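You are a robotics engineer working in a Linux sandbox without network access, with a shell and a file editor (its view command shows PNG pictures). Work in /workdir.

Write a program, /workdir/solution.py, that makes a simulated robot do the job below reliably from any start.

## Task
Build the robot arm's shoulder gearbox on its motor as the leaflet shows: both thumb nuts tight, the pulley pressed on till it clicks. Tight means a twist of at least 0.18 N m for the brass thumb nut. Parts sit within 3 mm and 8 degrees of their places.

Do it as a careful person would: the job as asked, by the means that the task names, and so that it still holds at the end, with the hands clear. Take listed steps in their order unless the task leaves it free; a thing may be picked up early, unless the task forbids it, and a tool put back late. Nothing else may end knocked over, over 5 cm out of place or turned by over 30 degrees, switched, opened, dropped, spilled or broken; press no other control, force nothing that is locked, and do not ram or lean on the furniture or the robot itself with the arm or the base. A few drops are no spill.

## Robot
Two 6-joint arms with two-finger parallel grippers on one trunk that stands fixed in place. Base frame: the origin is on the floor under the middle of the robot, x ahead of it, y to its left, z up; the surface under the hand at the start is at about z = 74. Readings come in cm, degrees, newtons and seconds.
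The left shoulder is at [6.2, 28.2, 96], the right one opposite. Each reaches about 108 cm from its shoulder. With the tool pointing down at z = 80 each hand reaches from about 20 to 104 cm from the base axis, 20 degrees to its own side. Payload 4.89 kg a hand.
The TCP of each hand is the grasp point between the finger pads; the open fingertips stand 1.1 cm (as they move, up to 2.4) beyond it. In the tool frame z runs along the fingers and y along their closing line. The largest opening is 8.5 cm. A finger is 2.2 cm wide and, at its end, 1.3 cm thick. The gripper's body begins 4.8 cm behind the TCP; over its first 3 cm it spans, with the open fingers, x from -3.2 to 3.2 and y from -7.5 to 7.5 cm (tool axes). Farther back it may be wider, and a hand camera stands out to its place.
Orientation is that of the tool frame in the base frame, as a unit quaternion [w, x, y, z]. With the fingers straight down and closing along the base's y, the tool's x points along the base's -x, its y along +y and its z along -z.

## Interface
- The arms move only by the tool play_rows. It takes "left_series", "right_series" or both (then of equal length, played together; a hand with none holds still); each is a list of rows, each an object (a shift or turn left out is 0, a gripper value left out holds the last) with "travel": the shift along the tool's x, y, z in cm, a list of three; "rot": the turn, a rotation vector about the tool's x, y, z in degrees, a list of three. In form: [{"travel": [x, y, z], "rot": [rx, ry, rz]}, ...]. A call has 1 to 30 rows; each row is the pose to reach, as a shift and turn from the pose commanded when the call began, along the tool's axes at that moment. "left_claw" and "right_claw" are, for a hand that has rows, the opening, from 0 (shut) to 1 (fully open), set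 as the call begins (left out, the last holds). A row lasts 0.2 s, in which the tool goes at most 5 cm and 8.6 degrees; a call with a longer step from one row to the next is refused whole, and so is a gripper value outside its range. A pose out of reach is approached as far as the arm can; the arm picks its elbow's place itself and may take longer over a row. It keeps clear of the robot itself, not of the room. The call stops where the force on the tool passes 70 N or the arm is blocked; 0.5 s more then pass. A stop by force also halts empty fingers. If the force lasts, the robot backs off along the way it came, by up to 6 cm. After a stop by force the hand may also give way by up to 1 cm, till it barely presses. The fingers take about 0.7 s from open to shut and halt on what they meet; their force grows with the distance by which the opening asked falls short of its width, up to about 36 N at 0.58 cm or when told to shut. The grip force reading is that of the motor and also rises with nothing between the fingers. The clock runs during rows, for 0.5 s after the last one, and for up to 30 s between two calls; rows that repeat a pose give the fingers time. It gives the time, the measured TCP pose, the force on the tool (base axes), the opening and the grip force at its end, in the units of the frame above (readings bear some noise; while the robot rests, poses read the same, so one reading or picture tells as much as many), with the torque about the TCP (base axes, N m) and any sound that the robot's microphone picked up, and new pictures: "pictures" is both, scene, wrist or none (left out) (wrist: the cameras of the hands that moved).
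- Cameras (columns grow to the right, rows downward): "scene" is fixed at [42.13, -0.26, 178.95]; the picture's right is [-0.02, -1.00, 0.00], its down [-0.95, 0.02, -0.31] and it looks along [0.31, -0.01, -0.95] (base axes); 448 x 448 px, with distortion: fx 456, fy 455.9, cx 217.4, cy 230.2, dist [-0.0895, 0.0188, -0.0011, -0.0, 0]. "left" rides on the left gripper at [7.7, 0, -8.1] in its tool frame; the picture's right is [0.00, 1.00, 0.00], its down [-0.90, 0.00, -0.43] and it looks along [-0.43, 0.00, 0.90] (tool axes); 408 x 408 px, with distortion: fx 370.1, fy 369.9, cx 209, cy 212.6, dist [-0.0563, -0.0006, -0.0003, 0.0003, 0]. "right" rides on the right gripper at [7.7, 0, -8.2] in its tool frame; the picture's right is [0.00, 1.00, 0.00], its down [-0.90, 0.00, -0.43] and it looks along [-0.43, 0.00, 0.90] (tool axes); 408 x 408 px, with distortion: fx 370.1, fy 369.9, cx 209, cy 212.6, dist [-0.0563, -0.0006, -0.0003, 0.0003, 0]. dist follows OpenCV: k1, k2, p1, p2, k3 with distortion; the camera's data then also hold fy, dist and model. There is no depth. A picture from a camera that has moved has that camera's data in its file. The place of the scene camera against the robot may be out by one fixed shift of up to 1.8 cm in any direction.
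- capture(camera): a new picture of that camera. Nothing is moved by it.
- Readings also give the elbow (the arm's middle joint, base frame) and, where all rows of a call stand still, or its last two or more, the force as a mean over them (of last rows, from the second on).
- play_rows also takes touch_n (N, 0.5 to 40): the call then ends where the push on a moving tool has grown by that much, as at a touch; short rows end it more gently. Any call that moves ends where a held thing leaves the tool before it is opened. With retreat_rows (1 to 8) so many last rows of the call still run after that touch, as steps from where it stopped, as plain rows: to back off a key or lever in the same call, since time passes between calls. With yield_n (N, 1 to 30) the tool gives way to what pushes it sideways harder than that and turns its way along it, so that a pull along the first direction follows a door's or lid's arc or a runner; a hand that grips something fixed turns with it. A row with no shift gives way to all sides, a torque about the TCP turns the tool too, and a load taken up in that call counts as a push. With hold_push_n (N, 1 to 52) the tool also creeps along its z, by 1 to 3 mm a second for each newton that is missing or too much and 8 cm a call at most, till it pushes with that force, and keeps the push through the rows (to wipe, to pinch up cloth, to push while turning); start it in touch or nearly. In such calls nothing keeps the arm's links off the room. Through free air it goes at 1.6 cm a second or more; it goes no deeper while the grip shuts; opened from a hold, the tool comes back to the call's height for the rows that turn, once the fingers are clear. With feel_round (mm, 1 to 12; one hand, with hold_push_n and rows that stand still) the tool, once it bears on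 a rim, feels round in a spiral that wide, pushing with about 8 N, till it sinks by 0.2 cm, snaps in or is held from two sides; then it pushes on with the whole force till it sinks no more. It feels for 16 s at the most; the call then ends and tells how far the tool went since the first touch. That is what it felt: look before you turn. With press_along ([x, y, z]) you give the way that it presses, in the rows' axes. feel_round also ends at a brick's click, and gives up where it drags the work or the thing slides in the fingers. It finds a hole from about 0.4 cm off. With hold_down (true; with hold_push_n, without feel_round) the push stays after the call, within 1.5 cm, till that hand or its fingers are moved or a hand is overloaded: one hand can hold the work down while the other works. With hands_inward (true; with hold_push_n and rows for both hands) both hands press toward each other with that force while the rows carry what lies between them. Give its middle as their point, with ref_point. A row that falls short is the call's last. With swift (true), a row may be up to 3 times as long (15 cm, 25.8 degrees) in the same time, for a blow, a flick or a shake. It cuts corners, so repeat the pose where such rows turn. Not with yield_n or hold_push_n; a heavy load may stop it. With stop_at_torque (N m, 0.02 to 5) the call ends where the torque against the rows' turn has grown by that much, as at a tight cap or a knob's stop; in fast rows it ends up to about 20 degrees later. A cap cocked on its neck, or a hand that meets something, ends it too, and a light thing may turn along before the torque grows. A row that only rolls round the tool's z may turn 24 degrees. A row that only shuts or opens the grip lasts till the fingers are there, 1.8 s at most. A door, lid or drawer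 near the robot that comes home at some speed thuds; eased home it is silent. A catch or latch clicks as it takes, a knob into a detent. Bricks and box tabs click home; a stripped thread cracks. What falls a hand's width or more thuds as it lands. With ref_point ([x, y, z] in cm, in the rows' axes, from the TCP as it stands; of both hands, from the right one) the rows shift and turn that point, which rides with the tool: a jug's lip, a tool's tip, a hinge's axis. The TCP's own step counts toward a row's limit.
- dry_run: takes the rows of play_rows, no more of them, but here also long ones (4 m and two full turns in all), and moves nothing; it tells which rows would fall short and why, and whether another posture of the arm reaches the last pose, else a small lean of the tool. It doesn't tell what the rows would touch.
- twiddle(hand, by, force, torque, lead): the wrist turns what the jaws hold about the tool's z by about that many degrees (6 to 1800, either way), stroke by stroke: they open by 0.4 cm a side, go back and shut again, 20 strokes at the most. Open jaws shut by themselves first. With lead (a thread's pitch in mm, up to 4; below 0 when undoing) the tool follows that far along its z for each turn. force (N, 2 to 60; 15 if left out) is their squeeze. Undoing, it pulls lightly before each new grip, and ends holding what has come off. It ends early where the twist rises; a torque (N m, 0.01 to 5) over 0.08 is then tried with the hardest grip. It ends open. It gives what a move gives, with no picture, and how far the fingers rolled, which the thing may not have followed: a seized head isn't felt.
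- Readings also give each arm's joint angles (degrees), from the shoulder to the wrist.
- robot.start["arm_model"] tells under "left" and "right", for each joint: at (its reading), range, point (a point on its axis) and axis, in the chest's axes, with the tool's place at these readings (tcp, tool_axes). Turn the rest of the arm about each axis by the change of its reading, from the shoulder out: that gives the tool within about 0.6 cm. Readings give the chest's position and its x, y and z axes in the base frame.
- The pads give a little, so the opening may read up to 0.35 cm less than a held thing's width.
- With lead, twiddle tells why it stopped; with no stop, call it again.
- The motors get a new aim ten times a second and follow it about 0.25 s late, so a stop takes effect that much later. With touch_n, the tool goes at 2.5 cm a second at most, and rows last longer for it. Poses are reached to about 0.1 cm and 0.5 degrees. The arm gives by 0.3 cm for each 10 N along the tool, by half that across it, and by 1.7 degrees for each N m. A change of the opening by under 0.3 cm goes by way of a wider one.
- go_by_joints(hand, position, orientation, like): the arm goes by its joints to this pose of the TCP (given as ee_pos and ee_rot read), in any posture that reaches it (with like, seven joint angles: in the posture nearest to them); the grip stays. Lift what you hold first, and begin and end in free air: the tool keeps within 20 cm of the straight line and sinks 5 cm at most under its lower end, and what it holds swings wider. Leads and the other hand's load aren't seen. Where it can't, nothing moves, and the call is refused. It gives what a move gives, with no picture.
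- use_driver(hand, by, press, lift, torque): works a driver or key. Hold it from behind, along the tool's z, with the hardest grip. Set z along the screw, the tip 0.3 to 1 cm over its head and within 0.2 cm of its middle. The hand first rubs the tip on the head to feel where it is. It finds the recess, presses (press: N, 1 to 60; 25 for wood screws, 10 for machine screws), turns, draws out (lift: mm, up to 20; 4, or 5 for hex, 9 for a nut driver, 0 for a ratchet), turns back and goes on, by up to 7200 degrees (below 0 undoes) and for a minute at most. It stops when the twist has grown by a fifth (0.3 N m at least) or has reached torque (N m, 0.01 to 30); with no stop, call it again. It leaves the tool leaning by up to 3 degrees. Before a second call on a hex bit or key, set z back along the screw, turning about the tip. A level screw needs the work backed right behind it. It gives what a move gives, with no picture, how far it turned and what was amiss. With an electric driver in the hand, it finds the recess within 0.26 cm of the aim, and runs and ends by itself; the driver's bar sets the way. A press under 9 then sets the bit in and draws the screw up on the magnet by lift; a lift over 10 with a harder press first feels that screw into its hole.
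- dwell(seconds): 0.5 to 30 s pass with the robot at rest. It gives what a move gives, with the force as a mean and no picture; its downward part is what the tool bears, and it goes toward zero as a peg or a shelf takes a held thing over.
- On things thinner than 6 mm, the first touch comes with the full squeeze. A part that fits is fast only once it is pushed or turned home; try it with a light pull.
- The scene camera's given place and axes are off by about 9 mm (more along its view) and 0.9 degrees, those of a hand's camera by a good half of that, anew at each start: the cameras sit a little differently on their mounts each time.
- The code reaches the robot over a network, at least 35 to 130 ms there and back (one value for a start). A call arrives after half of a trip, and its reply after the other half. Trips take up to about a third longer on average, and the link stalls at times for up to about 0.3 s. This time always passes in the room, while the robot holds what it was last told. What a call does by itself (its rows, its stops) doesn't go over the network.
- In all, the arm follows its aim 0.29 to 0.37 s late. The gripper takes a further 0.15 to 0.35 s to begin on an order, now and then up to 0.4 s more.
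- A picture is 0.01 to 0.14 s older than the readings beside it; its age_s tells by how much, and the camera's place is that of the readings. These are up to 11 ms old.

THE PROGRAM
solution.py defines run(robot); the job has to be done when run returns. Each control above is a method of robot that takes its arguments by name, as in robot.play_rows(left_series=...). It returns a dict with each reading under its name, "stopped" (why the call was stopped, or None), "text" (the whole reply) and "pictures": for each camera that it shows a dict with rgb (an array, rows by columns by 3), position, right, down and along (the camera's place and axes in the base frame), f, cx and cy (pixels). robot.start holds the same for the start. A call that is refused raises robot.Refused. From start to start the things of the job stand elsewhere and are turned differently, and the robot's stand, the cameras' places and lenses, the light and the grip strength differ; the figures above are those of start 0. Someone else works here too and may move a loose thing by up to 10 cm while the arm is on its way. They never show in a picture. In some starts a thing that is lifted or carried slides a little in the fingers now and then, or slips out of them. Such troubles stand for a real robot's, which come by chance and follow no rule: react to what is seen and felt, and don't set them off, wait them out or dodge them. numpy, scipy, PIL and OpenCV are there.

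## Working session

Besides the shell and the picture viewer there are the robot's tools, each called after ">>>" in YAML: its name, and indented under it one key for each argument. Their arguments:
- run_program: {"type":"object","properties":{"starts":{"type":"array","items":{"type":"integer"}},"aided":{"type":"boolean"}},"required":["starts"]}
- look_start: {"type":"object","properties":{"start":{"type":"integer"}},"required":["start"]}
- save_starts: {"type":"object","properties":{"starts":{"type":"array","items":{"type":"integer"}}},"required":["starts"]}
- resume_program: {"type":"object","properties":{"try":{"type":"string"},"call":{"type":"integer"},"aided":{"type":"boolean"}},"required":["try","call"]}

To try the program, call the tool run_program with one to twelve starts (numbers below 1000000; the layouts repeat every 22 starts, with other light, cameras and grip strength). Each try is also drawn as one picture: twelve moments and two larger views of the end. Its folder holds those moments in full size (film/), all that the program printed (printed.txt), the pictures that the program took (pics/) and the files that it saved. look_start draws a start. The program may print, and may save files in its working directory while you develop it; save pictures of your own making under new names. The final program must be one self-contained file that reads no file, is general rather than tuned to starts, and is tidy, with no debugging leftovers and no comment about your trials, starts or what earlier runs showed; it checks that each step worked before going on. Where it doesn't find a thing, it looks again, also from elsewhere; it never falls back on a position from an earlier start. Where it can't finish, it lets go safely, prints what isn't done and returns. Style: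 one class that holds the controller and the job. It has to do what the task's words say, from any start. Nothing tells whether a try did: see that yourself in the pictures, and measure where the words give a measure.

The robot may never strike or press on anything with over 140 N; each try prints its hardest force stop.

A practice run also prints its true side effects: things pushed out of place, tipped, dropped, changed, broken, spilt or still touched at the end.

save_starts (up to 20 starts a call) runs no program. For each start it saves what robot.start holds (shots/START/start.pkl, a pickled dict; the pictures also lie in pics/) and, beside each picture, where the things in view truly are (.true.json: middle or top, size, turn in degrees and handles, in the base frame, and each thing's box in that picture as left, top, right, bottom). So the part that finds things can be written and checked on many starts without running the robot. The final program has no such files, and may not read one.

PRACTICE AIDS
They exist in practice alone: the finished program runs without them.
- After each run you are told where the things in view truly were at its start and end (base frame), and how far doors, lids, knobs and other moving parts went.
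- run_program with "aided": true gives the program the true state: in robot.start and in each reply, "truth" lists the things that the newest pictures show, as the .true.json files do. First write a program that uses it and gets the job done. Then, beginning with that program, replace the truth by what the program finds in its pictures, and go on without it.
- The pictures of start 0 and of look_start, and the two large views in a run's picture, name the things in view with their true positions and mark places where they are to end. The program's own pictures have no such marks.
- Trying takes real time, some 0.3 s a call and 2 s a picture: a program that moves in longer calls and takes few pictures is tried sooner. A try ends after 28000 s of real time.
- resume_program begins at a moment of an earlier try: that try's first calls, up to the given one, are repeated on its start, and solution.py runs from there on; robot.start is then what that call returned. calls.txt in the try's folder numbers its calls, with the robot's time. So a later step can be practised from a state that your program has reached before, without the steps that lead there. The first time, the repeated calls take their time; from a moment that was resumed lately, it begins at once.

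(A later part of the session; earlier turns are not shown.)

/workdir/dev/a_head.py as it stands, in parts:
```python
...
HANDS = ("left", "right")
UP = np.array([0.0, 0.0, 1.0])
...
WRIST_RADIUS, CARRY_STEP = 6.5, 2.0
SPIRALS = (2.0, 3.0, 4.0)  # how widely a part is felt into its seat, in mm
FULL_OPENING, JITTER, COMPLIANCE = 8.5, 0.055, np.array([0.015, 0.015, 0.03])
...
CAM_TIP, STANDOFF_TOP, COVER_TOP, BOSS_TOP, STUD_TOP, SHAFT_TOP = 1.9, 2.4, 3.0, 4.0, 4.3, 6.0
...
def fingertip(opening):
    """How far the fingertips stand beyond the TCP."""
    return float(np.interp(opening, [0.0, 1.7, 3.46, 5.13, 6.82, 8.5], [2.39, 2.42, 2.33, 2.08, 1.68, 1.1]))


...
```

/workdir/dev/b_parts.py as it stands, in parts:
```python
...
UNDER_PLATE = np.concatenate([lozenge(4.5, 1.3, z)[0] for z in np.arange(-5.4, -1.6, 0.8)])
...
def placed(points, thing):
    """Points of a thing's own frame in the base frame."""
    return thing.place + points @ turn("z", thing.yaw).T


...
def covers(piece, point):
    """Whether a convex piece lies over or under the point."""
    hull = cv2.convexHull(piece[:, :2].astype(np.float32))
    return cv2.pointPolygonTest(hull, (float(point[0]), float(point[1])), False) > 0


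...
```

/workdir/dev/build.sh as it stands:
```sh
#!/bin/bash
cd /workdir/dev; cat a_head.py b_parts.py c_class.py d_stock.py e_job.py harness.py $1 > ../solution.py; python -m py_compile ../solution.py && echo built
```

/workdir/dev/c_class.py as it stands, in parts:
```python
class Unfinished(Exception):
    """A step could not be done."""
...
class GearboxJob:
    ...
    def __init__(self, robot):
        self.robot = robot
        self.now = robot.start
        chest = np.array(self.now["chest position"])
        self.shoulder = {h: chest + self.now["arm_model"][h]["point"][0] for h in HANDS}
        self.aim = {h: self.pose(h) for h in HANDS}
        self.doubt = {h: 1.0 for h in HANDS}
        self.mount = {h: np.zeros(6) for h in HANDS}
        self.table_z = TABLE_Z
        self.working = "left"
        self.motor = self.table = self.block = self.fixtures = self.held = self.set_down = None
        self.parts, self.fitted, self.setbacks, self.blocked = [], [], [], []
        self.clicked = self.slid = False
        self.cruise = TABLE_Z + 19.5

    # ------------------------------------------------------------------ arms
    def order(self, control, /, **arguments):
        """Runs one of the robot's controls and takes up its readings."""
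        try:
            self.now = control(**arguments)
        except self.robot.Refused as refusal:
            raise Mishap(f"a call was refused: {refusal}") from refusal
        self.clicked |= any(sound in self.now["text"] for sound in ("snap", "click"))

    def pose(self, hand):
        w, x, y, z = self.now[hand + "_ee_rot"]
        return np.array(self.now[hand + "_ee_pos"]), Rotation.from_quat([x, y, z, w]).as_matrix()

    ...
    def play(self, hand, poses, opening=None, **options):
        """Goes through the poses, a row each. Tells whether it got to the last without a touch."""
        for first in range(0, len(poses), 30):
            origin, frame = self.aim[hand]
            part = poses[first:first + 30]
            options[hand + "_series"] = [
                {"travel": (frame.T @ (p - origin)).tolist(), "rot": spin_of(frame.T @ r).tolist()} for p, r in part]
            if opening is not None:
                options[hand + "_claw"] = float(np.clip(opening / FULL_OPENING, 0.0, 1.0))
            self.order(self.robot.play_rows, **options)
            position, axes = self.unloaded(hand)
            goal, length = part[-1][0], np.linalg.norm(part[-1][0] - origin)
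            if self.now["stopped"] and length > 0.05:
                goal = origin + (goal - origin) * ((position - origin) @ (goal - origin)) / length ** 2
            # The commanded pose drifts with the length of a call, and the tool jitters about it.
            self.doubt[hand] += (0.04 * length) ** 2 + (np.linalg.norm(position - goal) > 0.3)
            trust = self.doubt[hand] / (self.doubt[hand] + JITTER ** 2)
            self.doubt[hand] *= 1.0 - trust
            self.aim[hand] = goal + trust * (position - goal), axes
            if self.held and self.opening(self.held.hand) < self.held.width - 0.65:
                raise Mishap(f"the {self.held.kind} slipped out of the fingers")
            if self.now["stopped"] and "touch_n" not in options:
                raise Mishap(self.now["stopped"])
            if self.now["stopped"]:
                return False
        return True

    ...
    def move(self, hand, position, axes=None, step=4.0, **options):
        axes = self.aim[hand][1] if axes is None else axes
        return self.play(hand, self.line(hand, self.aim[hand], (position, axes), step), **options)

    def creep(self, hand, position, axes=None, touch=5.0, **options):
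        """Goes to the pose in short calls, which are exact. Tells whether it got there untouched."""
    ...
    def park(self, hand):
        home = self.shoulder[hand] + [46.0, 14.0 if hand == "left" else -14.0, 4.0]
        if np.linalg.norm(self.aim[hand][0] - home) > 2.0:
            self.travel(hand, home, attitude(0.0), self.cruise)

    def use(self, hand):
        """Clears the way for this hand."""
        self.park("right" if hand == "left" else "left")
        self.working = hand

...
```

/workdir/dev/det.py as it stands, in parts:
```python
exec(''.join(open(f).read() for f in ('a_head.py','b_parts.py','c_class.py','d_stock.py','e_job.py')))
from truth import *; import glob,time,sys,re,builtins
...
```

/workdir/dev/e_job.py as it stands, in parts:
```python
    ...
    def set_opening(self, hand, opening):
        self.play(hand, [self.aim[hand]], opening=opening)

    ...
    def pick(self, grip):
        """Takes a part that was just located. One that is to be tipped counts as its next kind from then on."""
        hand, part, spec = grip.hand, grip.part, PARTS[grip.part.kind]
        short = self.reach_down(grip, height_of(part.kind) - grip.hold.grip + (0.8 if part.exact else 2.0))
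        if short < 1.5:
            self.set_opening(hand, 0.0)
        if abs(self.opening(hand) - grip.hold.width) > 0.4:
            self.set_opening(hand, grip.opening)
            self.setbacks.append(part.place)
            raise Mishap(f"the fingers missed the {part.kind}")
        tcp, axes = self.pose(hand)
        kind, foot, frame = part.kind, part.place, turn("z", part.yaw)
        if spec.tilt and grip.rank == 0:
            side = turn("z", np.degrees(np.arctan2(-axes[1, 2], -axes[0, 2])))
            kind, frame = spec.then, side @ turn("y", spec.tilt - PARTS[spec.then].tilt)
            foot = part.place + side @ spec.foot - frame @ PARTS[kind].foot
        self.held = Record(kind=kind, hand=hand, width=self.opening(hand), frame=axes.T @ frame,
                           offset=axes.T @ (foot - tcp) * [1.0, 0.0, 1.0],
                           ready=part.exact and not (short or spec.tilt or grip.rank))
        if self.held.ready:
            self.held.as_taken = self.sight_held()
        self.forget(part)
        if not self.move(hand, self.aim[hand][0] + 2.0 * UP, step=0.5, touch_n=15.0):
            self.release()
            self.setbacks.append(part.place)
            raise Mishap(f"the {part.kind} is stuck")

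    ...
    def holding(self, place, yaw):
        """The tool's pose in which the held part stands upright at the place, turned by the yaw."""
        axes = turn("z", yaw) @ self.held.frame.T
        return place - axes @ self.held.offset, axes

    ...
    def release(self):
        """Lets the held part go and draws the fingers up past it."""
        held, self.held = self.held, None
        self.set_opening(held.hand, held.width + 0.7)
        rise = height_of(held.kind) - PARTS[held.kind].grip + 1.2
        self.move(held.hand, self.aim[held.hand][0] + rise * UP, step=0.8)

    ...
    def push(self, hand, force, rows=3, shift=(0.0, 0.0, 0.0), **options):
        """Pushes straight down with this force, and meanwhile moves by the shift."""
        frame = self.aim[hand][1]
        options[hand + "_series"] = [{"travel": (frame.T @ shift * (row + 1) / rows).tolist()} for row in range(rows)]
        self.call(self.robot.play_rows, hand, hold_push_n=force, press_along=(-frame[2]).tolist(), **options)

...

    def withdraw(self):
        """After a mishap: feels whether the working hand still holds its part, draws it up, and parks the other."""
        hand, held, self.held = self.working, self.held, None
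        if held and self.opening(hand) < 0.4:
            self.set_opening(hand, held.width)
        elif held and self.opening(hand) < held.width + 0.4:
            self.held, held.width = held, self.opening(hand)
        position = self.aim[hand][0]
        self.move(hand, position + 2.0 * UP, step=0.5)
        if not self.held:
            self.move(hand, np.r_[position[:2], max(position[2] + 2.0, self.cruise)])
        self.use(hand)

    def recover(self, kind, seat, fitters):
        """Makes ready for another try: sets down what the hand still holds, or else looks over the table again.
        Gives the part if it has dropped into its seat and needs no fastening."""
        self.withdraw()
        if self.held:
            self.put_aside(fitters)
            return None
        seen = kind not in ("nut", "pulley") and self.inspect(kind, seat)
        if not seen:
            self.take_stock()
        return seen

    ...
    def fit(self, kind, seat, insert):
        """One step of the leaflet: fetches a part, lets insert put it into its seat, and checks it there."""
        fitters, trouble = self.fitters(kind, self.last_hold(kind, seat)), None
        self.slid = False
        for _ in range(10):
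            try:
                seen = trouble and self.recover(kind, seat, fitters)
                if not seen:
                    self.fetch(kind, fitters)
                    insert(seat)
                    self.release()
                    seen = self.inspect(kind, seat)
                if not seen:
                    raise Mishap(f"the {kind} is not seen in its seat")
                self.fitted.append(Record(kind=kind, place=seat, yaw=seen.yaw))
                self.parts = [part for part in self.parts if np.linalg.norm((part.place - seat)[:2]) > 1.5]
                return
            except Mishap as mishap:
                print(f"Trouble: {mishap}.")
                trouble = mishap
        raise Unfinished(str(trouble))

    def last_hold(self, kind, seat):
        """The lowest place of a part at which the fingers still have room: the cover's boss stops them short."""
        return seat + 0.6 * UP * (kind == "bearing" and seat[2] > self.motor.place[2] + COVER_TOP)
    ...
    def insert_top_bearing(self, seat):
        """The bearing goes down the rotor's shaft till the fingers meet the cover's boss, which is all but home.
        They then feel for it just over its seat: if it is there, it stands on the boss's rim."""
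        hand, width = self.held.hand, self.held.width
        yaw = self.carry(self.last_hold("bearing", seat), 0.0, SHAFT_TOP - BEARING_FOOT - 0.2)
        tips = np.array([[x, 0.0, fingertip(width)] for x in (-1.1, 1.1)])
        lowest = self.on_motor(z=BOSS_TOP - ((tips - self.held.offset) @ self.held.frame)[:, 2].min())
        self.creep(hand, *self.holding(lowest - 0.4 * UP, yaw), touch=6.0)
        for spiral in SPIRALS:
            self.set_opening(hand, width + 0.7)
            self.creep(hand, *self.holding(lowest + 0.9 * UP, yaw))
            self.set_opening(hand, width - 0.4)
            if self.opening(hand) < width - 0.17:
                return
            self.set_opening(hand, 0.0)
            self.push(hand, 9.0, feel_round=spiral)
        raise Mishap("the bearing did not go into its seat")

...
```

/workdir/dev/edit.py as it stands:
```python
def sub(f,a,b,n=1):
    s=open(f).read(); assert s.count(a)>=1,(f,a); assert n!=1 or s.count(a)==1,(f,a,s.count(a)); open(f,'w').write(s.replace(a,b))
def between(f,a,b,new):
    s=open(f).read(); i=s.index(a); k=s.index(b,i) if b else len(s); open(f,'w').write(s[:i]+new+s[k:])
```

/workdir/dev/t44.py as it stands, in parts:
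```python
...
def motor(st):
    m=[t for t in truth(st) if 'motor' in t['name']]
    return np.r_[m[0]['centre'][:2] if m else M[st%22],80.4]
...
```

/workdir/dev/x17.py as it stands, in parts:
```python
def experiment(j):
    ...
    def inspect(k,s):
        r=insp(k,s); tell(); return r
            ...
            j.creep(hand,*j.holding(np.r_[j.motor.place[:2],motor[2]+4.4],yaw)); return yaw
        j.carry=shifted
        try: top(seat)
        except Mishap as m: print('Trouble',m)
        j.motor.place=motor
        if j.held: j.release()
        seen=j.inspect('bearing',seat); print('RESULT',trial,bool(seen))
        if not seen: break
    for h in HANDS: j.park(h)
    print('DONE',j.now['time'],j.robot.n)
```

```bash
cd /workdir/runs; grep -l "passed its limit\|blocked" */printed.txt */out.txt 2>/dev/null | tr '\n' ' '; echo; cat 04*/printed.txt 05*/printed.txt | grep Trouble | sed 's/[0-9]\+/N/g' | sort | uniq -c | sort -rn | cut -c1-200; cd ../dev; grep -n "def covers" -A8 b_parts.py d_stock.py; cat d_stock.py
```

```text
051_start408/printed.txt 017_start0/out.txt 051_start408/out.txt 
     27 Trouble: the cover did not go into its seat.
     15 Trouble: the pin slipped out of the fingers.
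      9 Trouble: the fingers missed the bearing.
      9 Trouble: stopped in row N (left hand): the force on the tool passed its limit at N N (the readings are from after the stop); the commanded pose is now the measured one.
      8 Trouble: the nut slipped out of the fingers.
      8 Trouble the bearing did not go into its seat
      6 Trouble: the cover slipped out of the fingers.
      5 Trouble: the fingers missed the nut.
      5 Trouble: the fingers missed the cover.
      4 Trouble: the cover slid in the fingers.
      3 Trouble: the fingers missed the disc.
      2 Trouble: the rotor slipped out of the fingers.
      2 Trouble: the rotor did not go into its seat.
      2 Trouble: the pulley did not click.
      2 Trouble: the fingers missed the rotor.
      2 Trouble: no bearing is to be found.
      1 Trouble: the rotor's drive pins are not where they should be.
      1 Trouble: the rotor slid in the fingers.
      1 Trouble: the pin is not seen in its seat.
      1 Trouble: the fingers missed the pulley.
      1 Trouble: the bearing slipped out of the fingers.
      1 Trouble: the bearing is not seen in its seat.
      1 Trouble: the bearing can't be got at.
      1 Trouble the bearing slipped out of the fingers
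b_parts.py:152:def covers(piece, point):
b_parts.py-153-    """Whether a convex piece lies over or under the point."""
b_parts.py-154-    hull = cv2.convexHull(piece[:, :2].astype(np.float32))
b_parts.py-155-    return cv2.pointPolygonTest(hull, (float(point[0]), float(point[1])), False) > 0
b_parts.py-156-
b_parts.py-157-
b_parts.py-158-def ramp(value, zero, one):
b_parts.py-159-    return np.clip((value - zero) / (one - zero), 0.0, 1.0)
b_parts.py-160-

    # ----------------------------------------------------------- loose parts

    def missing(self):
        """The kinds of which too few are known."""
        kinds = [family(part.kind) for part in self.parts + self.fitted]
        return {kind for kind, count in NEEDED.items() if kinds.count(kind) < count}

    def take_stock(self):
        """Lists the loose parts. While some are missing, it looks closely at what may be one, and from elsewhere."""
        for shift in (0.0, 5.0, -5.0):
            earlier, views = self.parts, self.survey(shift)
            found = [part for part in self.map_table(views) if self.inside(part.place) > margin(part.kind)]
            found.sort(key=lambda part: PARTS[part.kind].least - part.score)
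            self.parts = [part for part in found if self.is_sure(part)]
            self.verify([part for part in found + earlier if not self.setbacks_at(part.place)])
            if self.missing():
                candidates = self.search_all(views) + found + earlier
                self.verify(sorted(candidates, key=lambda part: self.setbacks_at(part.place)))
            if not self.missing():
                return

    def verify(self, candidates):
        """Locates those of the candidates that would make up for missing parts, each place once."""
        first = len(self.setbacks)
        for part in candidates:
            if family(part.kind) in self.missing() and self.is_new(part) and not self.setbacks_at(part.place, first):
                self.locate(part)

    def survey(self, shift):
        """Pictures of the whole table."""
        views = []
        for hand in sorted(HANDS, key=lambda h: h != self.working):
            self.use(hand)
            side = 1.0 if hand == "left" else -1.0
            for ahead, aside, lean in ((-8.0, 11.0, -10.0), (-8.0, 35.0, -10.0), (13.0, 35.0, 8.0), (13.0, 11.0, 8.0)):
                target = np.r_[self.motor.place[:2] * [1.0, 0.6] + [ahead + shift, side * aside + shift], self.table_z]
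                pose = self.facing(hand, target, 36.0, 4.0 * shift, lean - shift)
                self.travel(hand, *pose, self.cruise, opening=FULL_OPENING)
                views.append(sort_colours(self.look(hand)))
        return views

    def map_table(self, views):
        """Finds the table's extent and the fixed things on it. Gives what look like loose parts."""
        grid = level_grid(np.r_[self.motor.place[:2] * [1.0, 0.6], self.table_z], 60.0, CELL)[220:-160]
        layers = [overlay([view], grid, ["table"]) for view in views]
        seen = np.max([weight for _, weight in layers], 0) > 0.1
        bare = np.max([masks[0] * (weight > 0.1) for masks, weight in layers], 0) > 0.5
        top = convex(largest(ndimage.binary_opening(bare, iterations=2)))
        self.table = Record(grid=grid, inside=depth_in(top), tall=self.table.tall if self.table else top)

        wood = np.min([overlay(views, grid + z * UP, ["wood"])[0][0] for z in (0.5, BLOCK_HEIGHT)], 0) > 0.5
        wood = largest(ndimage.binary_opening(wood & (self.table.inside > 3.0), iterations=3))
        self.block = Record(place=self.motor.place, yaw=0.0, body=[])
        if wood.sum() * CELL ** 2 > 30.0:
            centre, size, yaw = cv2.minAreaRect(grid[wood][:, :2].astype(np.float32))
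            tabs = [slab(2.2, 2.3, 0.0, 0.55) + [end * (max(size) / 2 + 1.1), 0.0, 0.0] for end in (1, -1)]
            self.block = Record(place=np.r_[centre, self.table_z], yaw=yaw + 90.0 * (size[0] < size[1]),
                                body=tabs + [slab(max(size), min(size), 0.0, BLOCK_HEIGHT)])
        found = self.find_parts(views, grid)
        self.parts = [part for part in found if family(part.kind) != "pin" or self.is_sure(part)]

        # Whatever else has always hidden much of the table may be tall: the taller, the farther in from its rim.
        known = np.zeros(bare.shape, np.uint8)
        for piece in self.pieces():
            cells = (piece - grid[0, 0])[:, 1::-1] / CELL
            cv2.fillConvexPoly(known, cv2.convexHull(cells.round().astype(np.int32)), 1)
        taken = top & ~bare
        height = np.minimum(1.5 + 2.2 * depth_in(taken | ~top), 30.0)
        unknown = ndimage.binary_opening(taken & ~ndimage.binary_dilation(known, iterations=8), iterations=3)
        labels, count = ndimage.label(unknown)
        areas = ndimage.sum(seen, labels, np.arange(1, count + 1)) * CELL ** 2
        tall = np.isin(labels, np.flatnonzero(areas > 12.0) + 1)
        tall &= ndimage.binary_dilation(self.table.tall, iterations=20)
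        marks = tall & ~ndimage.binary_erosion(tall)
        marks[::5, ::5] = tall[::5, ::5]
        self.fixtures = np.concatenate([grid[marks] + share * height[marks, None] * UP for share in (0.3, 0.65, 1.0)])
        self.table.inside, self.table.tall = depth_in(top & ~tall), tall
        return found

    def inside(self, points):
        """How far points lie inside the open part of the table."""
        cells = np.atleast_2d(points - self.table.grid[0, 0])[..., 1::-1] / CELL
        return sample(self.table.inside, cells)

    def pieces(self, but=None):
        """The convex pieces of all known things."""
        things = [(self.motor, MOTOR_BODY), (self.block, self.block.body)]
        things += [(part, PARTS[part.kind].body) for part in self.parts + self.fitted if part is not but]
        return [placed(piece, thing) for thing, body in things for piece in body]

    def support(self, place):
        """The height of the surface on which a part at about this place lies."""
        tops = [piece[:, 2].max() for piece in self.pieces() if covers(piece, place)]
        return min(tops or [self.table_z], key=lambda top: abs(top - place[2]))

    def find_parts(self, views, grid):
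        """What look like loose parts on the grid in these views, the larger kinds first."""
        table = overlay(views, grid, ["table"])[0][0]
        claim(views, self.motor, MOTOR_BODY)
        claim(views, self.block, self.block.body[:2])
        for part in self.fitted:
            claim(views, part, PARTS[part.kind].body)
        found, inside = [], self.inside(grid)
        for kind, spec in PARTS.items():
            if not spec.face or spec.tilt == 180:
                continue
            score, yaw = match(views, kind, grid, CELL)
            size = 2 * int((spec.radius + 1.5) / CELL) + 1
            score *= ramp(cv2.blur(table, (size, size)), 0.1, 0.3) * (inside > margin(kind))
            while score.max() > spec.least:
                cell = np.unravel_index(score.argmax(), score.shape)
                found.append(Record(kind=kind, place=grid[cell].copy(), yaw=yaw[cell], score=score[cell]))
                if kind != "pin" or self.is_sure(found[-1]):
                    claim(views, found[-1], spec.body)
                score[np.linalg.norm(grid - grid[cell], axis=2) < 1.8 * spec.radius] = 0.0
        return found

    def claim_known(self, views, kind, point=None):
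        """Claims anew the known things that look like a part of the kind; with a point, also what may hide it."""
        pieces, grey = [] if point is None else self.pieces(), PARTS[kind].tint in ("white", "bright", "glint")
        things = [(self.motor, MOTOR_POSTS), (self.block, self.block.body[:2])]
        things += [(part, PARTS[part.kind].body) for part in self.parts + self.fitted
                   if family(part.kind) == family(kind) or (grey and part.kind != "disc")]
        alike = [placed(piece, thing) for thing, body in things for piece in body]
        for view in views:
            nearer = [piece[(piece - point) @ unit(point - view.position) < -1.5] for piece in pieces]
            view.unclaimed = view.clear * (1 - cv2.dilate(silhouette(view, alike + nearer), np.ones((3, 3), np.uint8)))

    def search(self, views, names, grid, heights):
        """What look like parts of these names, however they lie and at any of the heights over the grid."""
        found = []
        for kind in (kind for name in names for kind in kinds_of(name)):
            self.claim_known(views, kind)
            for point in [point for point in traces(views, kind, grid, heights) if self.inside(point) > 0.8][:3]:
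                self.claim_known(views, kind, point)
                found.append(fit_shape(views, kind, point))
        return found

    def search_all(self, views):
        """Searches the views of the table, and new ones of the motor, for the missing parts; the likeliest first."""
        found = self.search(views, self.missing(), self.table.grid[::2, ::2], np.arange(0.5, 5.0, 0.6))
        found += self.search(self.look_round(self.on_motor(z=-4.0), 33.0), self.missing(),
                             level_grid(self.on_motor(z=-PLATE_HEIGHT), 12.0, 0.25), np.arange(0.5, 14.0, 0.5))
        return sorted((part for part in found if part.score > 0.2), key=lambda part: -part.score)[:6]

    def setbacks_at(self, place, first=0):
        """How often a look or a grip has failed near the place."""
        return sum(np.linalg.norm(place - other) < 1.5 for other in self.setbacks[first:])

    def is_sure(self, part):
        """Whether a match is good enough to count without a closer look."""
        return (part.kind != "lying pin" and part.score > min(PARTS[part.kind].least + 0.15, 0.9)
                and self.inside(part.place) > 2.0 and not self.setbacks_at(part.place))

    def is_new(self, part):
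        """Whether no listed part is at this one's place."""
        return not any(np.linalg.norm(part.place - known.place) < 1.0 or covers(body_of(known), part.place)
                       for known in self.parts)

    def forget(self, part):
        self.parts = [other for other in self.parts if other is not part]

    def nearest(self, place):
        return min(HANDS, key=lambda hand: np.linalg.norm(place - self.shoulder[hand]))

    def look_round(self, place, distance):
        """Pictures of a place from up to four sides."""
        hand, views = self.nearest(place), []
        self.use(hand)
        for yaw in self.bearing_of(hand, place) + np.array([-135.0, -45.0, 45.0, 135.0]):
            pose = self.facing(hand, place, distance, yaw, 0.0)
            if self.room(hand, *pose, hand_boxes(FULL_OPENING), self.obstacles()) > 0.5:
                self.travel(hand, *pose, self.cruise, opening=FULL_OPENING)
                views.append(sort_colours(self.look(hand)))
        return views

    def locate(self, part, grip=None):
        """Looks at a part from close by and lists it as it is seen, or forgets it. Gives what it lists."""
        self.forget(part)
        seen = self.close_up(part, grip) or self.examine(part)
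        if not seen:
            self.setbacks.append(part.place)
        return seen

    def close_up(self, part, grip):
        """Lists a part, and new neighbours, if one picture shows it plainly on the table. Its place is then exact."""
        if not PARTS[part.kind].face or not part.place[2] == self.support(part.place) == self.table_z:
            return None
        hand = grip.hand if grip else self.nearest(part.place)
        self.use(hand)
        heading = self.bearing_of(hand, part.place)
        yaw = grip.yaw if grip and grip.axes[2, 2] < -0.99 else heading
        for back in np.arange(0.0, 20.0):
            position = part.place + 15.5 * UP - polar(back, heading)
            axes = attitude(heading if back else yaw, -back)
            if self.reaches(hand, position, axes):
                break
        self.travel(hand, position, axes, self.cruise, opening=FULL_OPENING)
        view = sort_colours(self.look(hand))
        claim([view], self.block, self.block.body[:2])
        seen = sight(view, part.kind, part.place, 1.5)
        if family(part.kind) in ("nut", "pulley"):
            seen = sight(view, "inverted " * is_inverted(view, seen) + family(part.kind), seen.place, 0.6)
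        plain = seen.score > 0.75 and (seen.share > 0.55 or part.kind == "lying pin")
        if not (plain or (seen.score > 0.1 and seen.share > 0.92)) or not self.is_new(seen):
            return None
        seen.exact = True
        self.parts.append(seen)
        for other in self.find_parts([view], level_grid(seen.place, 13.0, CELL)):
            if self.is_sure(other) and self.is_new(other):
                self.parts.append(other)
        return seen

    def examine(self, part):
        """Lists a part if pictures from all round show it about its place, in whatever way and at whatever height.
        That place is only rough, unless the part stands just as it was set down."""
        name, middle = family(part.kind), placed(np.concatenate(PARTS[part.kind].shape), part).mean(0)
        grid, heights = level_grid(middle, PARTS[name].radius + 3.0, 0.25), np.arange(-3.0, 3.1, 0.5)
        views = self.look_round(middle, 27.0)
        found = self.search(views, [name], grid, heights[middle[2] + heights > self.table_z]) if len(views) > 1 else []
        seen = max((other for other in found if other.place[2] > self.table_z - 1.2),
                   key=lambda other: other.score, default=None)
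        if not seen or seen.score < 0.45:
            return None
        if seen.kind == part.kind and PARTS[part.kind].tilt == 90:
            # Lying, it looks alike from both ends, so the way that it was known to point holds.
            seen.yaw = part.yaw + wrap(seen.yaw - part.yaw, 180.0)
        level = self.support(seen.place)
        seen.place[2] = level if -1.2 < seen.place[2] - level < 0.45 else max(seen.place[2], self.table_z)
        seen.exact = part is self.set_down and seen.kind == part.kind and np.linalg.norm(seen.place - part.place) < 0.4
        self.parts.append(seen)
        return seen
```

```bash
cd /workdir/runs; grep -l "the pulley did not click" 0[45]*/printed.txt; grep -h -B12 -A14 "the pulley did not click" 0[45]*/out.txt | cut -c1-250 | head -70; grep -h -B8 -A3 "Trouble the bearing slipped" 0[45]*/out.txt | cut -c1-230
```

```text
047_start321/printed.txt
FITTED bearing 14 3660.1
locate 1466 pulley [ 86.23 -22.2   73.98] [-0.   -0.03  0.  ] 20.99 0.99 0.94
locate2 1466 pulley [ 86.23 -22.23  73.98] [-0. -0.  0.] 20.99 1.0 0.94
pick 1466 3667.7 pulley [ 86.23 -22.23  73.98] right 0 [0. 0. 0.] 4.16
in hand 1473 pulley [ 86.23 -22.22  73.98] [ 0.05 -0.01  0.  ] 21.08 0.63 0.61
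gripped 1474 4.17 [-0.07 -0.    2.8 ] 23.5
in hand 1476 pulley [80.91  0.12 88.34] [ 0.07 -0.    0.  ] 30.2 0.4 0.51
   #1483 t=3697.5 play_rows r {'touch_n': 8.0} pos=[80.94, -0.03, 88.45] F=[0.6, 0.5, 1.6] w=4.17 | stopped in row 3 (right hand): TOUCH
lowered 1483 pulley [ 0.05 -0.02  0.49] [0.6 0.5 1.6] [ 9.64 -0.46 -0.04]
   #1484 t=3699.4 play_rows r {'hold_push_n': 12.0} pos=[80.96, -0.01, 88.45] F=[-2.4, -2.0, 11.3] w=4.17 | 
   #1485 t=3701.3 play_rows r {'hold_push_n': 18.0} pos=[80.97, -0.0, 88.32] F=[-3.0, -2.5, 17.9] w=4.17 | 
   #1486 t=3703.2 play_rows r {'hold_push_n': 24.0} pos=[81.04, -0.02, 87.64] F=[-3.3, -1.2, 18.9] w=4.17 | 
Trouble: the pulley did not click.
put_aside 1487 pulley [80.99  0.08 85.73]
   #1493 t=3716.8 play_rows r {'touch_n': 3.0} pos=[67.44, -0.04, 76.25] F=[-1.2, 0.1, -0.5] w=4.17 | stopped in row 3 (right hand): TOUCH
release 1493 pulley [67.51 -0.   73.45]
put down 1495 [('pulley', [67.5, -0.0, 0.0], 0.0)]
locate 1499 pulley [67.51 -0.   73.98] [-0.03  0.    0.  ] 45.04 0.99 0.97
locate2 1499 pulley [67.48 -0.   73.98] [-0. -0.  0.] 45.04 0.99 0.97
pick 1499 3725.2 pulley [67.48 -0.   73.98] right 0 [20.  0.  0.] 3.65
in hand 1506 pulley [67.48 -0.01 73.98] [0.03 0.   0.  ] 45.0 0.64 0.59
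gripped 1507 4.16 [0.02 0.   2.71] 23.3
in hand 1509 pulley [80.89  0.04 88.3 ] [ 0.05 -0.01  0.  ] 30.4 0.45 0.4
   #1515 t=3751.5 play_rows r {'touch_n': 8.0} pos=[81.08, 0.08, 88.45] F=[0.4, -0.5, 1.0] w=4.16 | stopped in row 3 (right hand): TOUCH
lowered 1515 pulley [0.06 0.06 0.58] [ 0.4 -0.5  1. ] [ 5.39  0.35 -0.21]
   #1516 t=3753.4 play_rows r {'hold_push_n': 12.0} pos=[81.09, 0.1, 88.44] F=[-2.2, -2.3, 13.2] w=4.16 | 
   #1517 t=3755.3 play_rows r {'hold_push_n': 18.0} pos=[81.12, 0.08, 88.16] F=[-4.2, -1.7, 15.2] w=4.22 | 
   #1518 t=3757.2 play_rows r {'hold_push_n': 24.0} pos=[81.2, 0.05, 87.27] F=[-1.8, -4.1, 16.6] w=4.18 | 
Trouble: the pulley did not click.
put_aside 1519 pulley [81.   -0.01 85.61]
   #1524 t=3769.9 play_rows r {'touch_n': 3.0} pos=[67.53, 0.08, 76.25] F=[-0.9, -0.3, -0.3] w=4.18 | stopped in row 3 (right hand): TOUCH
release 1524 pulley [67.48  0.06 73.54]
put down 1526 [('pulley', [67.5, 0.1, 0.0], 0.0)]
locate 1530 pulley [67.48  0.06 73.98] [-0.1  -0.09  0.  ] 41.25 0.99 0.94
locate2 1530 pulley [67.37 -0.04 73.98] [-0.  0.  0.] 41.25 0.99 0.94
pick 1530 3779.2 pulley [67.37 -0.04 73.98] right 0 [20.  0.  0.] 3.75
in hand 1537 pulley [67.37 -0.02 73.97] [ 0.03 -0.    0.  ] 41.23 0.62 0.58
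gripped 1538 4.17 [ 0.05 -0.    2.69] 23.6
in hand 1540 pulley [80.94  0.27 88.28] [0.04 0.   0.  ] 30.34 0.43 0.46
   #1547 t=3807.3 play_rows r {'touch_n': 8.0} pos=[81.01, 0.01, 87.86] F=[-0.7, 0.0, 1.4] w=4.17 | heard: snap stopped in row 3 (right hand): TOUCH
lowered 1547 pulley [-0.01 -0.01  0.01] [-0.7  0.   1.4] [ 8.95 -0.21 -0.25]
   #1548 t=3809.2 play_rows r {'hold_push_n': 12.0} pos=[81.03, 0.01, 87.86] F=[-1.8, -1.7, 11.1] w=4.17 | 
release 1548 pulley [81.   -0.01 85.17]
TRIAL 0 [0. 0. 0.]
   #1 t=971.4 play_rows r {'touch_n': 5.0} pos=[80.87, -0.09, 91.89] F=[-0.4, 0.6, 0.3] w=0.0 | 
Trouble the bearing slipped out of the fingers
release 1 bearing [80.83 -0.07 89.  ]
inspect 5 bearing [80.98  0.01 83.73] [-0.37 -0.27  0.  ] -0.0 0.0 0.25
inspect 7 bearing [80.98  0.01 83.73] [-0.16 -0.13  0.  ] -0.0 0.0 0.31
```

```bash
cd /workdir/runs; for d in 051_start* 047_start*; do echo "== $d"; grep -h -B1 -A4 "^lowered [0-9]* pulley" $d/out.txt | grep -v "^release\|^inspect\|FITTED" | sed 's/t=[0-9.]* play_rows//' | cut -c1-150; done | head -110
```

```text
== 051_start400
   #621  r {'touch_n': 8.0} pos=[81.04, -5.03, 87.85] F=[-1.0, 0.1, 4.2] w=4.2 | heard: snap
lowered 621 pulley [ 0.02 -0.   -0.22] [-1.   0.1  4.2] [-12.52  -0.18   0.48]
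   #622  r {'hold_push_n': 12.0} pos=[81.04, -5.01, 87.84] F=[-1.8, -0.5, 12.3] w=4.2 | 
== 051_start401
   #671  r {'touch_n': 8.0} pos=[81.03, 0.0, 87.89] F=[0.5, -0.7, 0.4] w=4.15 | heard: snap stopped in row 3 (right hand): TOUCH
lowered 671 pulley [ 0.04 -0.    0.04] [ 0.5 -0.7  0.4] [10.55 -0.6   0.29]
   #672  r {'hold_push_n': 12.0} pos=[81.04, 0.01, 87.88] F=[-0.2, -1.0, 12.3] w=4.15 | 
== 051_start402
   #612  r {'touch_n': 8.0} pos=[81.02, 0.11, 87.99] F=[-0.3, -0.4, 7.6] w=4.18 | heard: snap
lowered 612 pulley [-0.04  0.02  0.05] [-0.3 -0.4  7.6] [33.36 -0.34 -0.46]
   #613  r {'hold_push_n': 12.0} pos=[81.04, 0.13, 87.98] F=[-1.4, -0.6, 12.9] w=4.18 | 
== 051_start403
   #618  l {'touch_n': 8.0} pos=[86.12, 10.01, 87.77] F=[-0.6, 0.2, 6.8] w=4.17 | heard: snap
lowered 618 pulley [ 0.02 -0.01  0.03] [-0.6  0.2  6.8] [ 9.63  0.25 -0.21]
   #619  l {'hold_push_n': 12.0} pos=[86.12, 10.01, 87.76] F=[-1.6, 0.3, 11.2] w=4.17 | 
== 051_start404
   #634  r {'touch_n': 8.0} pos=[81.02, -4.96, 87.85] F=[0.6, 1.2, 8.5] w=4.2 | heard: snap
lowered 634 pulley [-0.01  0.03  0.01] [0.6 1.2 8.5] [31.94  0.36 -0.02]
   #635  r {'hold_push_n': 12.0} pos=[81.03, -4.97, 87.85] F=[-0.2, 1.8, 11.1] w=4.2 | 
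== 051_start405
   #830  l {'touch_n': 8.0} pos=[86.05, 15.05, 87.89] F=[-1.1, 0.0, 7.4] w=4.19 | heard: snap
lowered 830 pulley [0.06 0.02 0.02] [-1.1  0.   7.4] [ 8.02 -0.21 -0.24]
   #831  l {'hold_push_n': 12.0} pos=[86.04, 15.05, 87.88] F=[0.9, 0.2, 10.5] w=4.19 | 
== 051_start406
   #755  l {'touch_n': 8.0} pos=[86.07, 4.98, 87.91] F=[-1.5, -0.1, 5.9] w=4.18 | heard: snap
lowered 755 pulley [ 0.03 -0.02  0.02] [-1.5 -0.1  5.9] [-5.39  0.34 -0.13]
   #756  l {'hold_push_n': 12.0} pos=[86.08, 4.99, 87.91] F=[-1.5, -0.3, 10.8] w=4.18 | 
== 051_start407
   #587  l {'touch_n': 8.0} pos=[81.04, 10.04, 87.93] F=[-0.2, 0.0, 0.7] w=4.22 | heard: snap stopped in row 3 (left hand): TOUCH
lowered 587 pulley [-0.02  0.02  0.05] [-0.2  0.   0.7] [14.14  0.14 -0.21]
   #588  l {'hold_push_n': 12.0} pos=[81.05, 10.03, 87.92] F=[-1.1, 0.2, 10.1] w=4.22 | 
== 051_start408
== 051_start409
   #580  r {'touch_n': 8.0} pos=[81.03, -0.02, 87.91] F=[-0.1, 0.6, 1.1] w=4.14 | heard: snap stopped in row 3 (right hand): TOUCH
lowered 580 pulley [-0.   -0.02  0.02] [-0.1  0.6  1.1] [ 8.95 -0.23 -0.02]
   #581  r {'hold_push_n': 12.0} pos=[81.05, -0.01, 87.91] F=[-1.3, -0.8, 11.4] w=4.14 | 
== 051_start410
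   #860  r {'touch_n': 8.0} pos=[86.03, -5.04, 87.97] F=[-1.9, -1.3, 6.7] w=4.15 | heard: snap
lowered 860 pulley [ 0.01 -0.03  0.03] [-1.9 -1.3  6.7] [11.59 -0.26  0.32]
   #861  r {'hold_push_n': 12.0} pos=[86.01, -5.04, 87.97] F=[0.9, 0.0, 11.9] w=4.15 | 
== 051_start411
   #764  l {'touch_n': 8.0} pos=[86.0, 4.99, 87.91] F=[-1.5, -0.6, 6.6] w=4.15 | heard: snap
lowered 764 pulley [ 0.02 -0.    0.02] [-1.5 -0.6  6.6] [10.55 -0.02  0.23]
   #765  l {'hold_push_n': 12.0} pos=[85.99, 4.98, 87.9] F=[-2.2, 1.1, 10.9] w=4.15 | 
== 047_start312
   #596  r {'touch_n': 8.0} pos=[81.0, -5.0, 87.93] F=[-1.5, -0.1, 5.7] w=4.15 | heard: snap
lowered 596 pulley [ 0.04 -0.    0.01] [-1.5 -0.1  5.7] [-12.29   0.15   0.33]
   #597  r {'hold_push_n': 12.0} pos=[81.01, -5.0, 87.93] F=[-2.8, -0.3, 11.0] w=4.15 | 
== 047_start313
   #615  r {'touch_n': 8.0} pos=[81.04, 0.02, 87.91] F=[0.0, 0.3, 7.2] w=4.16 | heard: snap
lowered 615 pulley [0.01 0.   0.01] [0.  0.3 7.2] [10.44 -0.11 -0.01]
   #616  r {'hold_push_n': 12.0} pos=[81.05, 0.03, 87.9] F=[-1.4, 0.0, 11.4] w=4.16 | 
== 047_start314
   #532  r {'touch_n': 8.0} pos=[80.98, -0.02, 87.93] F=[-0.2, -1.2, 6.6] w=4.2 | heard: snap
lowered 532 pulley [ 0.   -0.02  0.03] [-0.2 -1.2  6.6] [32.77  0.14 -0.08]
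   #533  r {'hold_push_n': 12.0} pos=[80.99, 0.0, 87.92] F=[0.5, -0.2, 10.3] w=4.2 | 
== 047_start315
== 047_start316
   #532  r {'touch_n': 8.0} pos=[80.93, -5.08, 87.83] F=[1.1, 1.0, 9.6] w=4.21 | heard: snap
lowered 532 pulley [-0.03 -0.07  0.03] [1.1 1.  9.6] [32.05 -0.61  0.06]
   #533  r {'hold_push_n': 12.0} pos=[80.93, -5.09, 87.83] F=[0.5, 1.7, 12.1] w=4.21 | 
== 047_start317
   #729  l {'touch_n': 8.0} pos=[86.0, 14.98, 87.93] F=[-1.3, 0.4, 7.2] w=4.2 | heard: snap
lowered 729 pulley [ 0.03 -0.01 -0.  ] [-1.3  0.4  7.2] [-1.83 -0.46  0.01]
   #730  l {'hold_push_n': 12.0} pos=[86.02, 14.98, 87.93] F=[-1.1, 1.4, 12.2] w=4.2 | 
== 047_start318
   #634  l {'touch_n': 8.0} pos=[85.98, 5.0, 87.9] F=[-0.5, -1.2, 5.9] w=4.16 | heard: snap
lowered 634 pulley [0.   0.01 0.01] [-0.5 -1.2  5.9] [-5.27  0.24  0.33]
   #635  l {'hold_push_n': 12.0} pos=[85.98, 5.0, 87.9] F=[-1.7, 0.4, 12.5] w=4.16 | 
== 047_start319
   #630  l {'touch_n': 8.0} pos=[80.99, 10.0, 87.95] F=[0.6, -0.2, 2.1] w=4.21 | heard: snap stopped in row 3 (left hand): TOUCH
lowered 630 pulley [0.01 0.03 0.03] [ 0.6 -0.2  2.1] [15.06  0.07  0.36]
   #631  l {'hold_push_n': 12.0} pos=[81.0, 10.0, 87.94] F=[-2.8, 0.2, 13.1] w=4.21 | 
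== 047_start320
== 047_start321
   #1483  r {'touch_n': 8.0} pos=[80.94, -0.03, 88.45] F=[0.6, 0.5, 1.6] w=4.17 | stopped in row 3 (right hand): TOUCH
lowered 1483 pulley [ 0.05 -0.02  0.49] [0.6 0.5 1.6] [ 9.64 -0.46 -0.04]
   #1484  r {'hold_push_n': 12.0} pos=[80.96, -0.01, 88.45] F=[-2.4, -2.0, 11.3] w=4.17 | 
   #1485  r {'hold_push_n': 18.0} pos=[80.97, -0.0, 88.32] F=[-3.0, -2.5, 17.9] w=4.17 | 
   #1486  r {'hold_push_n': 24.0} pos=[81.04, -0.02, 87.64] F=[-3.3, -1.2, 18.9] w=4.17 | 
Trouble: the pulley did not click.
--
   #1515  r {'touch_n': 8.0} pos=[81.08, 0.08, 88.45] F=[0.4, -0.5, 1.0] w=4.16 | stopped in row 3 (right hand): TOUCH
lowered 1515 pulley [0.06 0.06 0.58] [ 0.4 -0.5  1. ] [ 5.39  0.35 -0.21]
   #1516  r {'hold_push_n': 12.0} pos=[81.09, 0.1, 88.44] F=[-2.2, -2.3, 13.2] w=4.16 | 
   #1517  r {'hold_push_n': 18.0} pos=[81.12, 0.08, 88.16] F=[-4.2, -1.7, 15.2] w=4.22 | 
   #1518  r {'hold_push_n': 24.0} pos=[81.2, 0.05, 87.27] F=[-1.8, -4.1, 16.6] w=4.18 | 
Trouble: the pulley did not click.
--
   #1547  r {'touch_n': 8.0} pos=[81.01, 0.01, 87.86] F=[-0.7, 0.0, 1.4] w=4.17 | heard: snap stopped in row 3 (right hand): TOUCH
lowered 1547 pulley [-0.01 -0.01  0.01] [-0.7  0.   1.4] [ 8.95 -0.21 -0.25]
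   #1548  r {'hold_push_n': 12.0} pos=[81.03, 0.01, 87.86] F=[-1.8, -1.7, 11.1] w=4.17 | 
== 047_start331
   #663  r {'touch_n': 8.0} pos=[81.04, -0.04, 87.91] F=[0.5, 1.0, 5.0] w=4.17 | heard: snap
lowered 663 pulley [ 0.01 -0.04 -0.01] [0.5 1.  5. ] [-4.47 -0.22  0.12]
   #664  r {'hold_push_n': 12.0} pos=[81.04, -0.04, 87.91] F=[0.5, 0.6, 11.6] w=4.17 | 
== 047_start353
   #664  r {'hold_push_n': 8.0, 'feel_round': 2.0} pos=[80.95, -0.03, 87.95] F=[-0.6, 0.0, 0.6] w=4.16 | the right tool went since the first touch: [-
lowered 664 pulley [-0.06 -0.04  0.03] [-0.6  0.   0.6] [-5.96 -0.47 -0.2 ]
   #665  r {'hold_push_n': 12.0} pos=[80.96, -0.02, 87.94] F=[-1.8, -1.6, 12.5] w=4.16 | 
```

```bash
cd /workdir/dev; cat > /tmp/fix1.py <<'EOF'
from edit import *
f='e_job.py'
between(f,'    def withdraw(self):','    def recover(self','''    def withdraw(self):
        """After a mishap: feels whether the working hand still holds its part, draws it up, and parks the other.
        Fingers that have shut on the motor's shaft or on a stud instead, or on what is stuck fast, let go."""
        hand, held, self.held = self.working, self.held, None
        position, opening = self.pose(hand)[0], self.opening(hand)
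        if held:
            at_motor = (covers(placed(UNDER_PLATE, self.motor), position)
                        and position[2] - fingertip(opening) < self.motor.place[2] + SHAFT_TOP)
            if opening < (held.width - PINCH if at_motor else 0.4):
                self.set_opening(hand, held.width + 0.7)
            elif opening < held.width + 0.4:
                self.held, held.width = held, opening
        self.move(hand, position)
        if not self.move(hand, position + 2.0 * UP, step=0.5, touch_n=10.0) and self.held:
            self.release()
        if not self.held:
            self.move(hand, np.r_[position[:2], max(position[2] + 2.0, self.cruise)])
        self.use(hand)

''')
sub(f,'''            self.set_opening(hand, 0.0)
            self.push(hand, 9.0, feel_round=spiral)
''','''            self.push(hand, 9.0, feel_round=spiral)
''')
f='c_class.py'
sub(f,'self.held.width - 0.65:','self.held.width - PINCH:')
sub(f,'''        self.clicked |= any(sound in self.now["text"] for sound in ("snap", "click"))
''','''        self.clicked |= any(sound in self.now["text"] for sound in ("snap", "click"))
        self.knocks += "passed its limit" in (self.now["stopped"] or "")
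''')
sub(f,'''        self.clicked = self.slid = False
''','''        self.clicked = self.slid = False
        self.knocks = 0
''')
f='e_job.py'
sub(f,'''                trouble = mishap
        raise Unfinished(str(trouble))
''','''                trouble = mishap
                if self.knocks > 1:
                    break
        raise Unfinished(str(trouble))
''')
f='a_head.py'
sub(f,'''SPIRALS = (2.0''','''PINCH = 0.65  # fingers that close by more than this have lost their hold
SPIRALS = (2.0''')
EOF
cat edit.py; PYTHONPATH=. python /tmp/fix1.py; grep -n "stopped" c_class.py e_job.py d_stock.py harness.py | head -20; grep -n "UNDER_PLATE =" -A2 b_parts.py; cat harness.py
```

```text
def sub(f,a,b,n=1):
    s=open(f).read(); assert s.count(a)>=1,(f,a); assert n!=1 or s.count(a)==1,(f,a,s.count(a)); open(f,'w').write(s.replace(a,b))
def between(f,a,b,new):
    s=open(f).read(); i=s.index(a); k=s.index(b,i) if b else len(s); open(f,'w').write(s[:i]+new+s[k:])
c_class.py:37:        self.knocks += "passed its limit" in (self.now["stopped"] or "")
c_class.py:101:            if self.now["stopped"] and length > 0.05:
c_class.py:110:            if self.now["stopped"] and "touch_n" not in options:
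c_class.py:111:                raise Mishap(self.now["stopped"])
c_class.py:112:            if self.now["stopped"]:
e_job.py:106:        """Comes down on a planned pose from this far above it. Tells how far over it a touch stopped the hand."""
harness.py:14:            if s.verbose or r.get('stopped') or name!='play_rows' or 'hold_push_n' in k or any(w in t for w in ('heard','short')):
111:UNDER_PLATE = np.concatenate([lozenge(4.5, 1.3, z)[0] for z in np.arange(-5.4, -1.6, 0.8)])
112-SHADES = {"steel": (1, 0, 0), "white": (1, 0, 0), "orange": (1, 0, -0.5), "brass": (1, 0, -1), "teal": (-1, 1.5, -0.5),
113-          "red": (2, -2, 0)}


import pickle, time, builtins, traceback, os, copy
class Spy:
    def __init__(s, robot, n=0):
        s.r=robot; s.start=robot.start; s.n=n; s.Refused=robot.Refused; s.verbose=False
    def __getattr__(s, name):
        f=getattr(s.r,name)
        def call(**k):
            r=f(**k); s.n+=1
            odd={a:b for a,b in k.items() if not a.endswith('_series') and a not in ('pictures','press_along')}
            h='left' if 'left_series' in k or k.get('hand')=='left' else 'right'
            t=r.get('text','')
            if s.verbose or r.get('stopped') or name!='play_rows' or 'hold_push_n' in k or any(w in t for w in ('heard','short')):
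                extra=[l for l in t.split('\n') if not l.split(':')[0].strip().startswith(('time','left_','right_','chest','left joints','right joints'))]
                print('   #%d t=%.1f %s %s %s pos=%s F=%s w=%s |'%(s.n,r.get('time',0),name,h[0],odd,r.get(h+'_ee_pos'),r.get(h+'_force'),r.get(h+'_grip_width')),' '.join(extra).replace('the force on the tool changed by as much as was asked; the commanded pose now lies on the row\'s line, as far along as the tool got','TOUCH')[:500])
            return r
        return call
def setup(robot):
    out=open('out.txt','w')
    def pr(*a):
        builtins.print(*[round(float(x),2) if isinstance(x,(float,np.floating)) else x for x in a],file=out,flush=True)
        if isinstance(a[0],str) and a[0].startswith(('The ','Trouble')): builtins.print(*a)
    globals()['print']=pr
    np.set_printoptions(precision=2,suppress=True,linewidth=200)
    j=GearboxJob(Spy(robot)); look=j.look; log=Record(n=0,f=None)
    def look2(h):
        v=look(h); c=copy.copy(v); c.n=j.robot.n; c.rgb=cv2.imencode('.webp',v.rgb.astype(np.uint8),[cv2.IMWRITE_WEBP_QUALITY,101])[1]; c.clear=None
        c.state=copy.deepcopy(dict(motor=j.motor,mount=j.mount,held=j.held,foot=j.foot() if j.held else None,parts=j.parts,fitted=j.fitted,block=j.block))
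        if log.n%120==0: log.f=open('views%02d.pkl'%(log.n//120),'wb')
        log.n+=1; pickle.dump(c,log.f); log.f.flush(); return v
    j.look=look2
    G=globals(); s0=G['sight']; d0=G['find_drive_pins']
    def sight2(view,kind,place,reach):
        s=s0(view,kind,place,reach); print({0.6:'locate2',1.5:'locate',0.7:'in hand',0.8:'inspect'}.get(reach,'sight'),j.robot.n,kind,place,s.place-place,s.yaw,s.score,s.share); return s
    def d2(*a):
        r=d0(*a); print('drive pins',j.robot.n,*r); return r
    G['sight']=sight2; G['find_drive_pins']=d2
    def wrap_(name,before=None,after=None):
        f=getattr(j,name)
        def g(*a,**k):
            if before: before(*a,**k)
            r=f(*a,**k)
            if after: after(r,*a,**k)
            return r
        setattr(j,name,g)
    wrap_('calibrate',after=lambda r,*a: print('motor',j.motor.place,j.motor.yaw))
    show=lambda P: [(p.kind,(p.place-[0,0,j.table_z]).round(1).tolist(),round(float(getattr(p,'score',0)),2)) for p in P]
    wrap_('map_table',after=lambda r,v: print('survey',j.robot.n,j.missing(),len(j.parts),show([p for p in r if not any(p is q for q in j.parts)])))
    wrap_('search_all',after=lambda r,v: print('search_all',j.robot.n,j.missing(),show(r)))
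    wrap_('search',after=lambda r,v,names,g,h: len(g)<100 and len(h)<20 and print('search',j.robot.n,len(v),show(r)))
    wrap_('examine',after=lambda r,p: print('examine',j.robot.n,show([p]),'->',r and show([r]),r and r.yaw))
    wrap_('drag',before=lambda p: print('drag',j.robot.n,show([p])),after=lambda r,p: print('dragged',j.robot.n,show([p])))
    wrap_('put_aside',before=lambda f: print('put_aside',j.robot.n,j.held.kind,j.foot()),after=lambda r,f: print('put down',j.robot.n,show(j.parts[-1:])))
    wrap_('take_stock',after=lambda r: print('stock',j.robot.n,j.missing(),[(p.kind,p.place[:2].round(1).tolist()) for p in j.parts]))
    wrap_('pick',before=lambda g: print('pick',j.robot.n,j.now['time'],g.part.kind,g.part.place,g.hand,g.rank,j.angles(g.hand,g.position,g.axes),g.room),after=lambda r,g: print('gripped',j.robot.n,j.held.width,j.held.offset,j.now[g.hand+'_grasp_force']))
    wrap_('lower',after=lambda r,p,*a,**k: print('lowered',j.robot.n,j.held.kind,j.foot()-p,j.force(j.held.hand),j.angles(j.held.hand,*j.pose(j.held.hand))))
    wrap_('release',before=lambda: print('release',j.robot.n,j.held.kind,j.foot()))
    wrap_('fit',after=lambda r,k,*a: print('FITTED',k,len(j.fitted),j.now['time']))
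    return j
def run(robot):
    j=setup(robot)
    try: experiment(j)
    except Exception: print(traceback.format_exc())
```

```bash
cd /workdir/dev; python - <<'EOF'
s=open('x17.py').read()
s=s.replace("""    for h in HANDS: j.park(h)
""","""    for pretend in (1.94,1.19):
        j.held=held; held.offset=true; pose=j.holding(np.r_[motor[:2],motor[2]+4.5],yaw); j.held=None
        j.move(hand,pose[0]+3*UP,pose[1],opening=2.9); j.set_opening(hand,2.9); j.creep(hand,*pose); j.set_opening(hand,0.0)
        held.width=pretend; j.held=held; j.robot.verbose=True; print('WITHDRAW TEST',pretend,j.opening(hand))
        j.withdraw(); j.robot.verbose=False; print('WITHDRAWN',bool(j.held))
        if j.held: j.release()
        j.inspect('bearing',seat)
    for h in HANDS: j.park(h)
""")
open('x18.py','w').write(s)
EOF
./build.sh x18.py
```

```text
built
```

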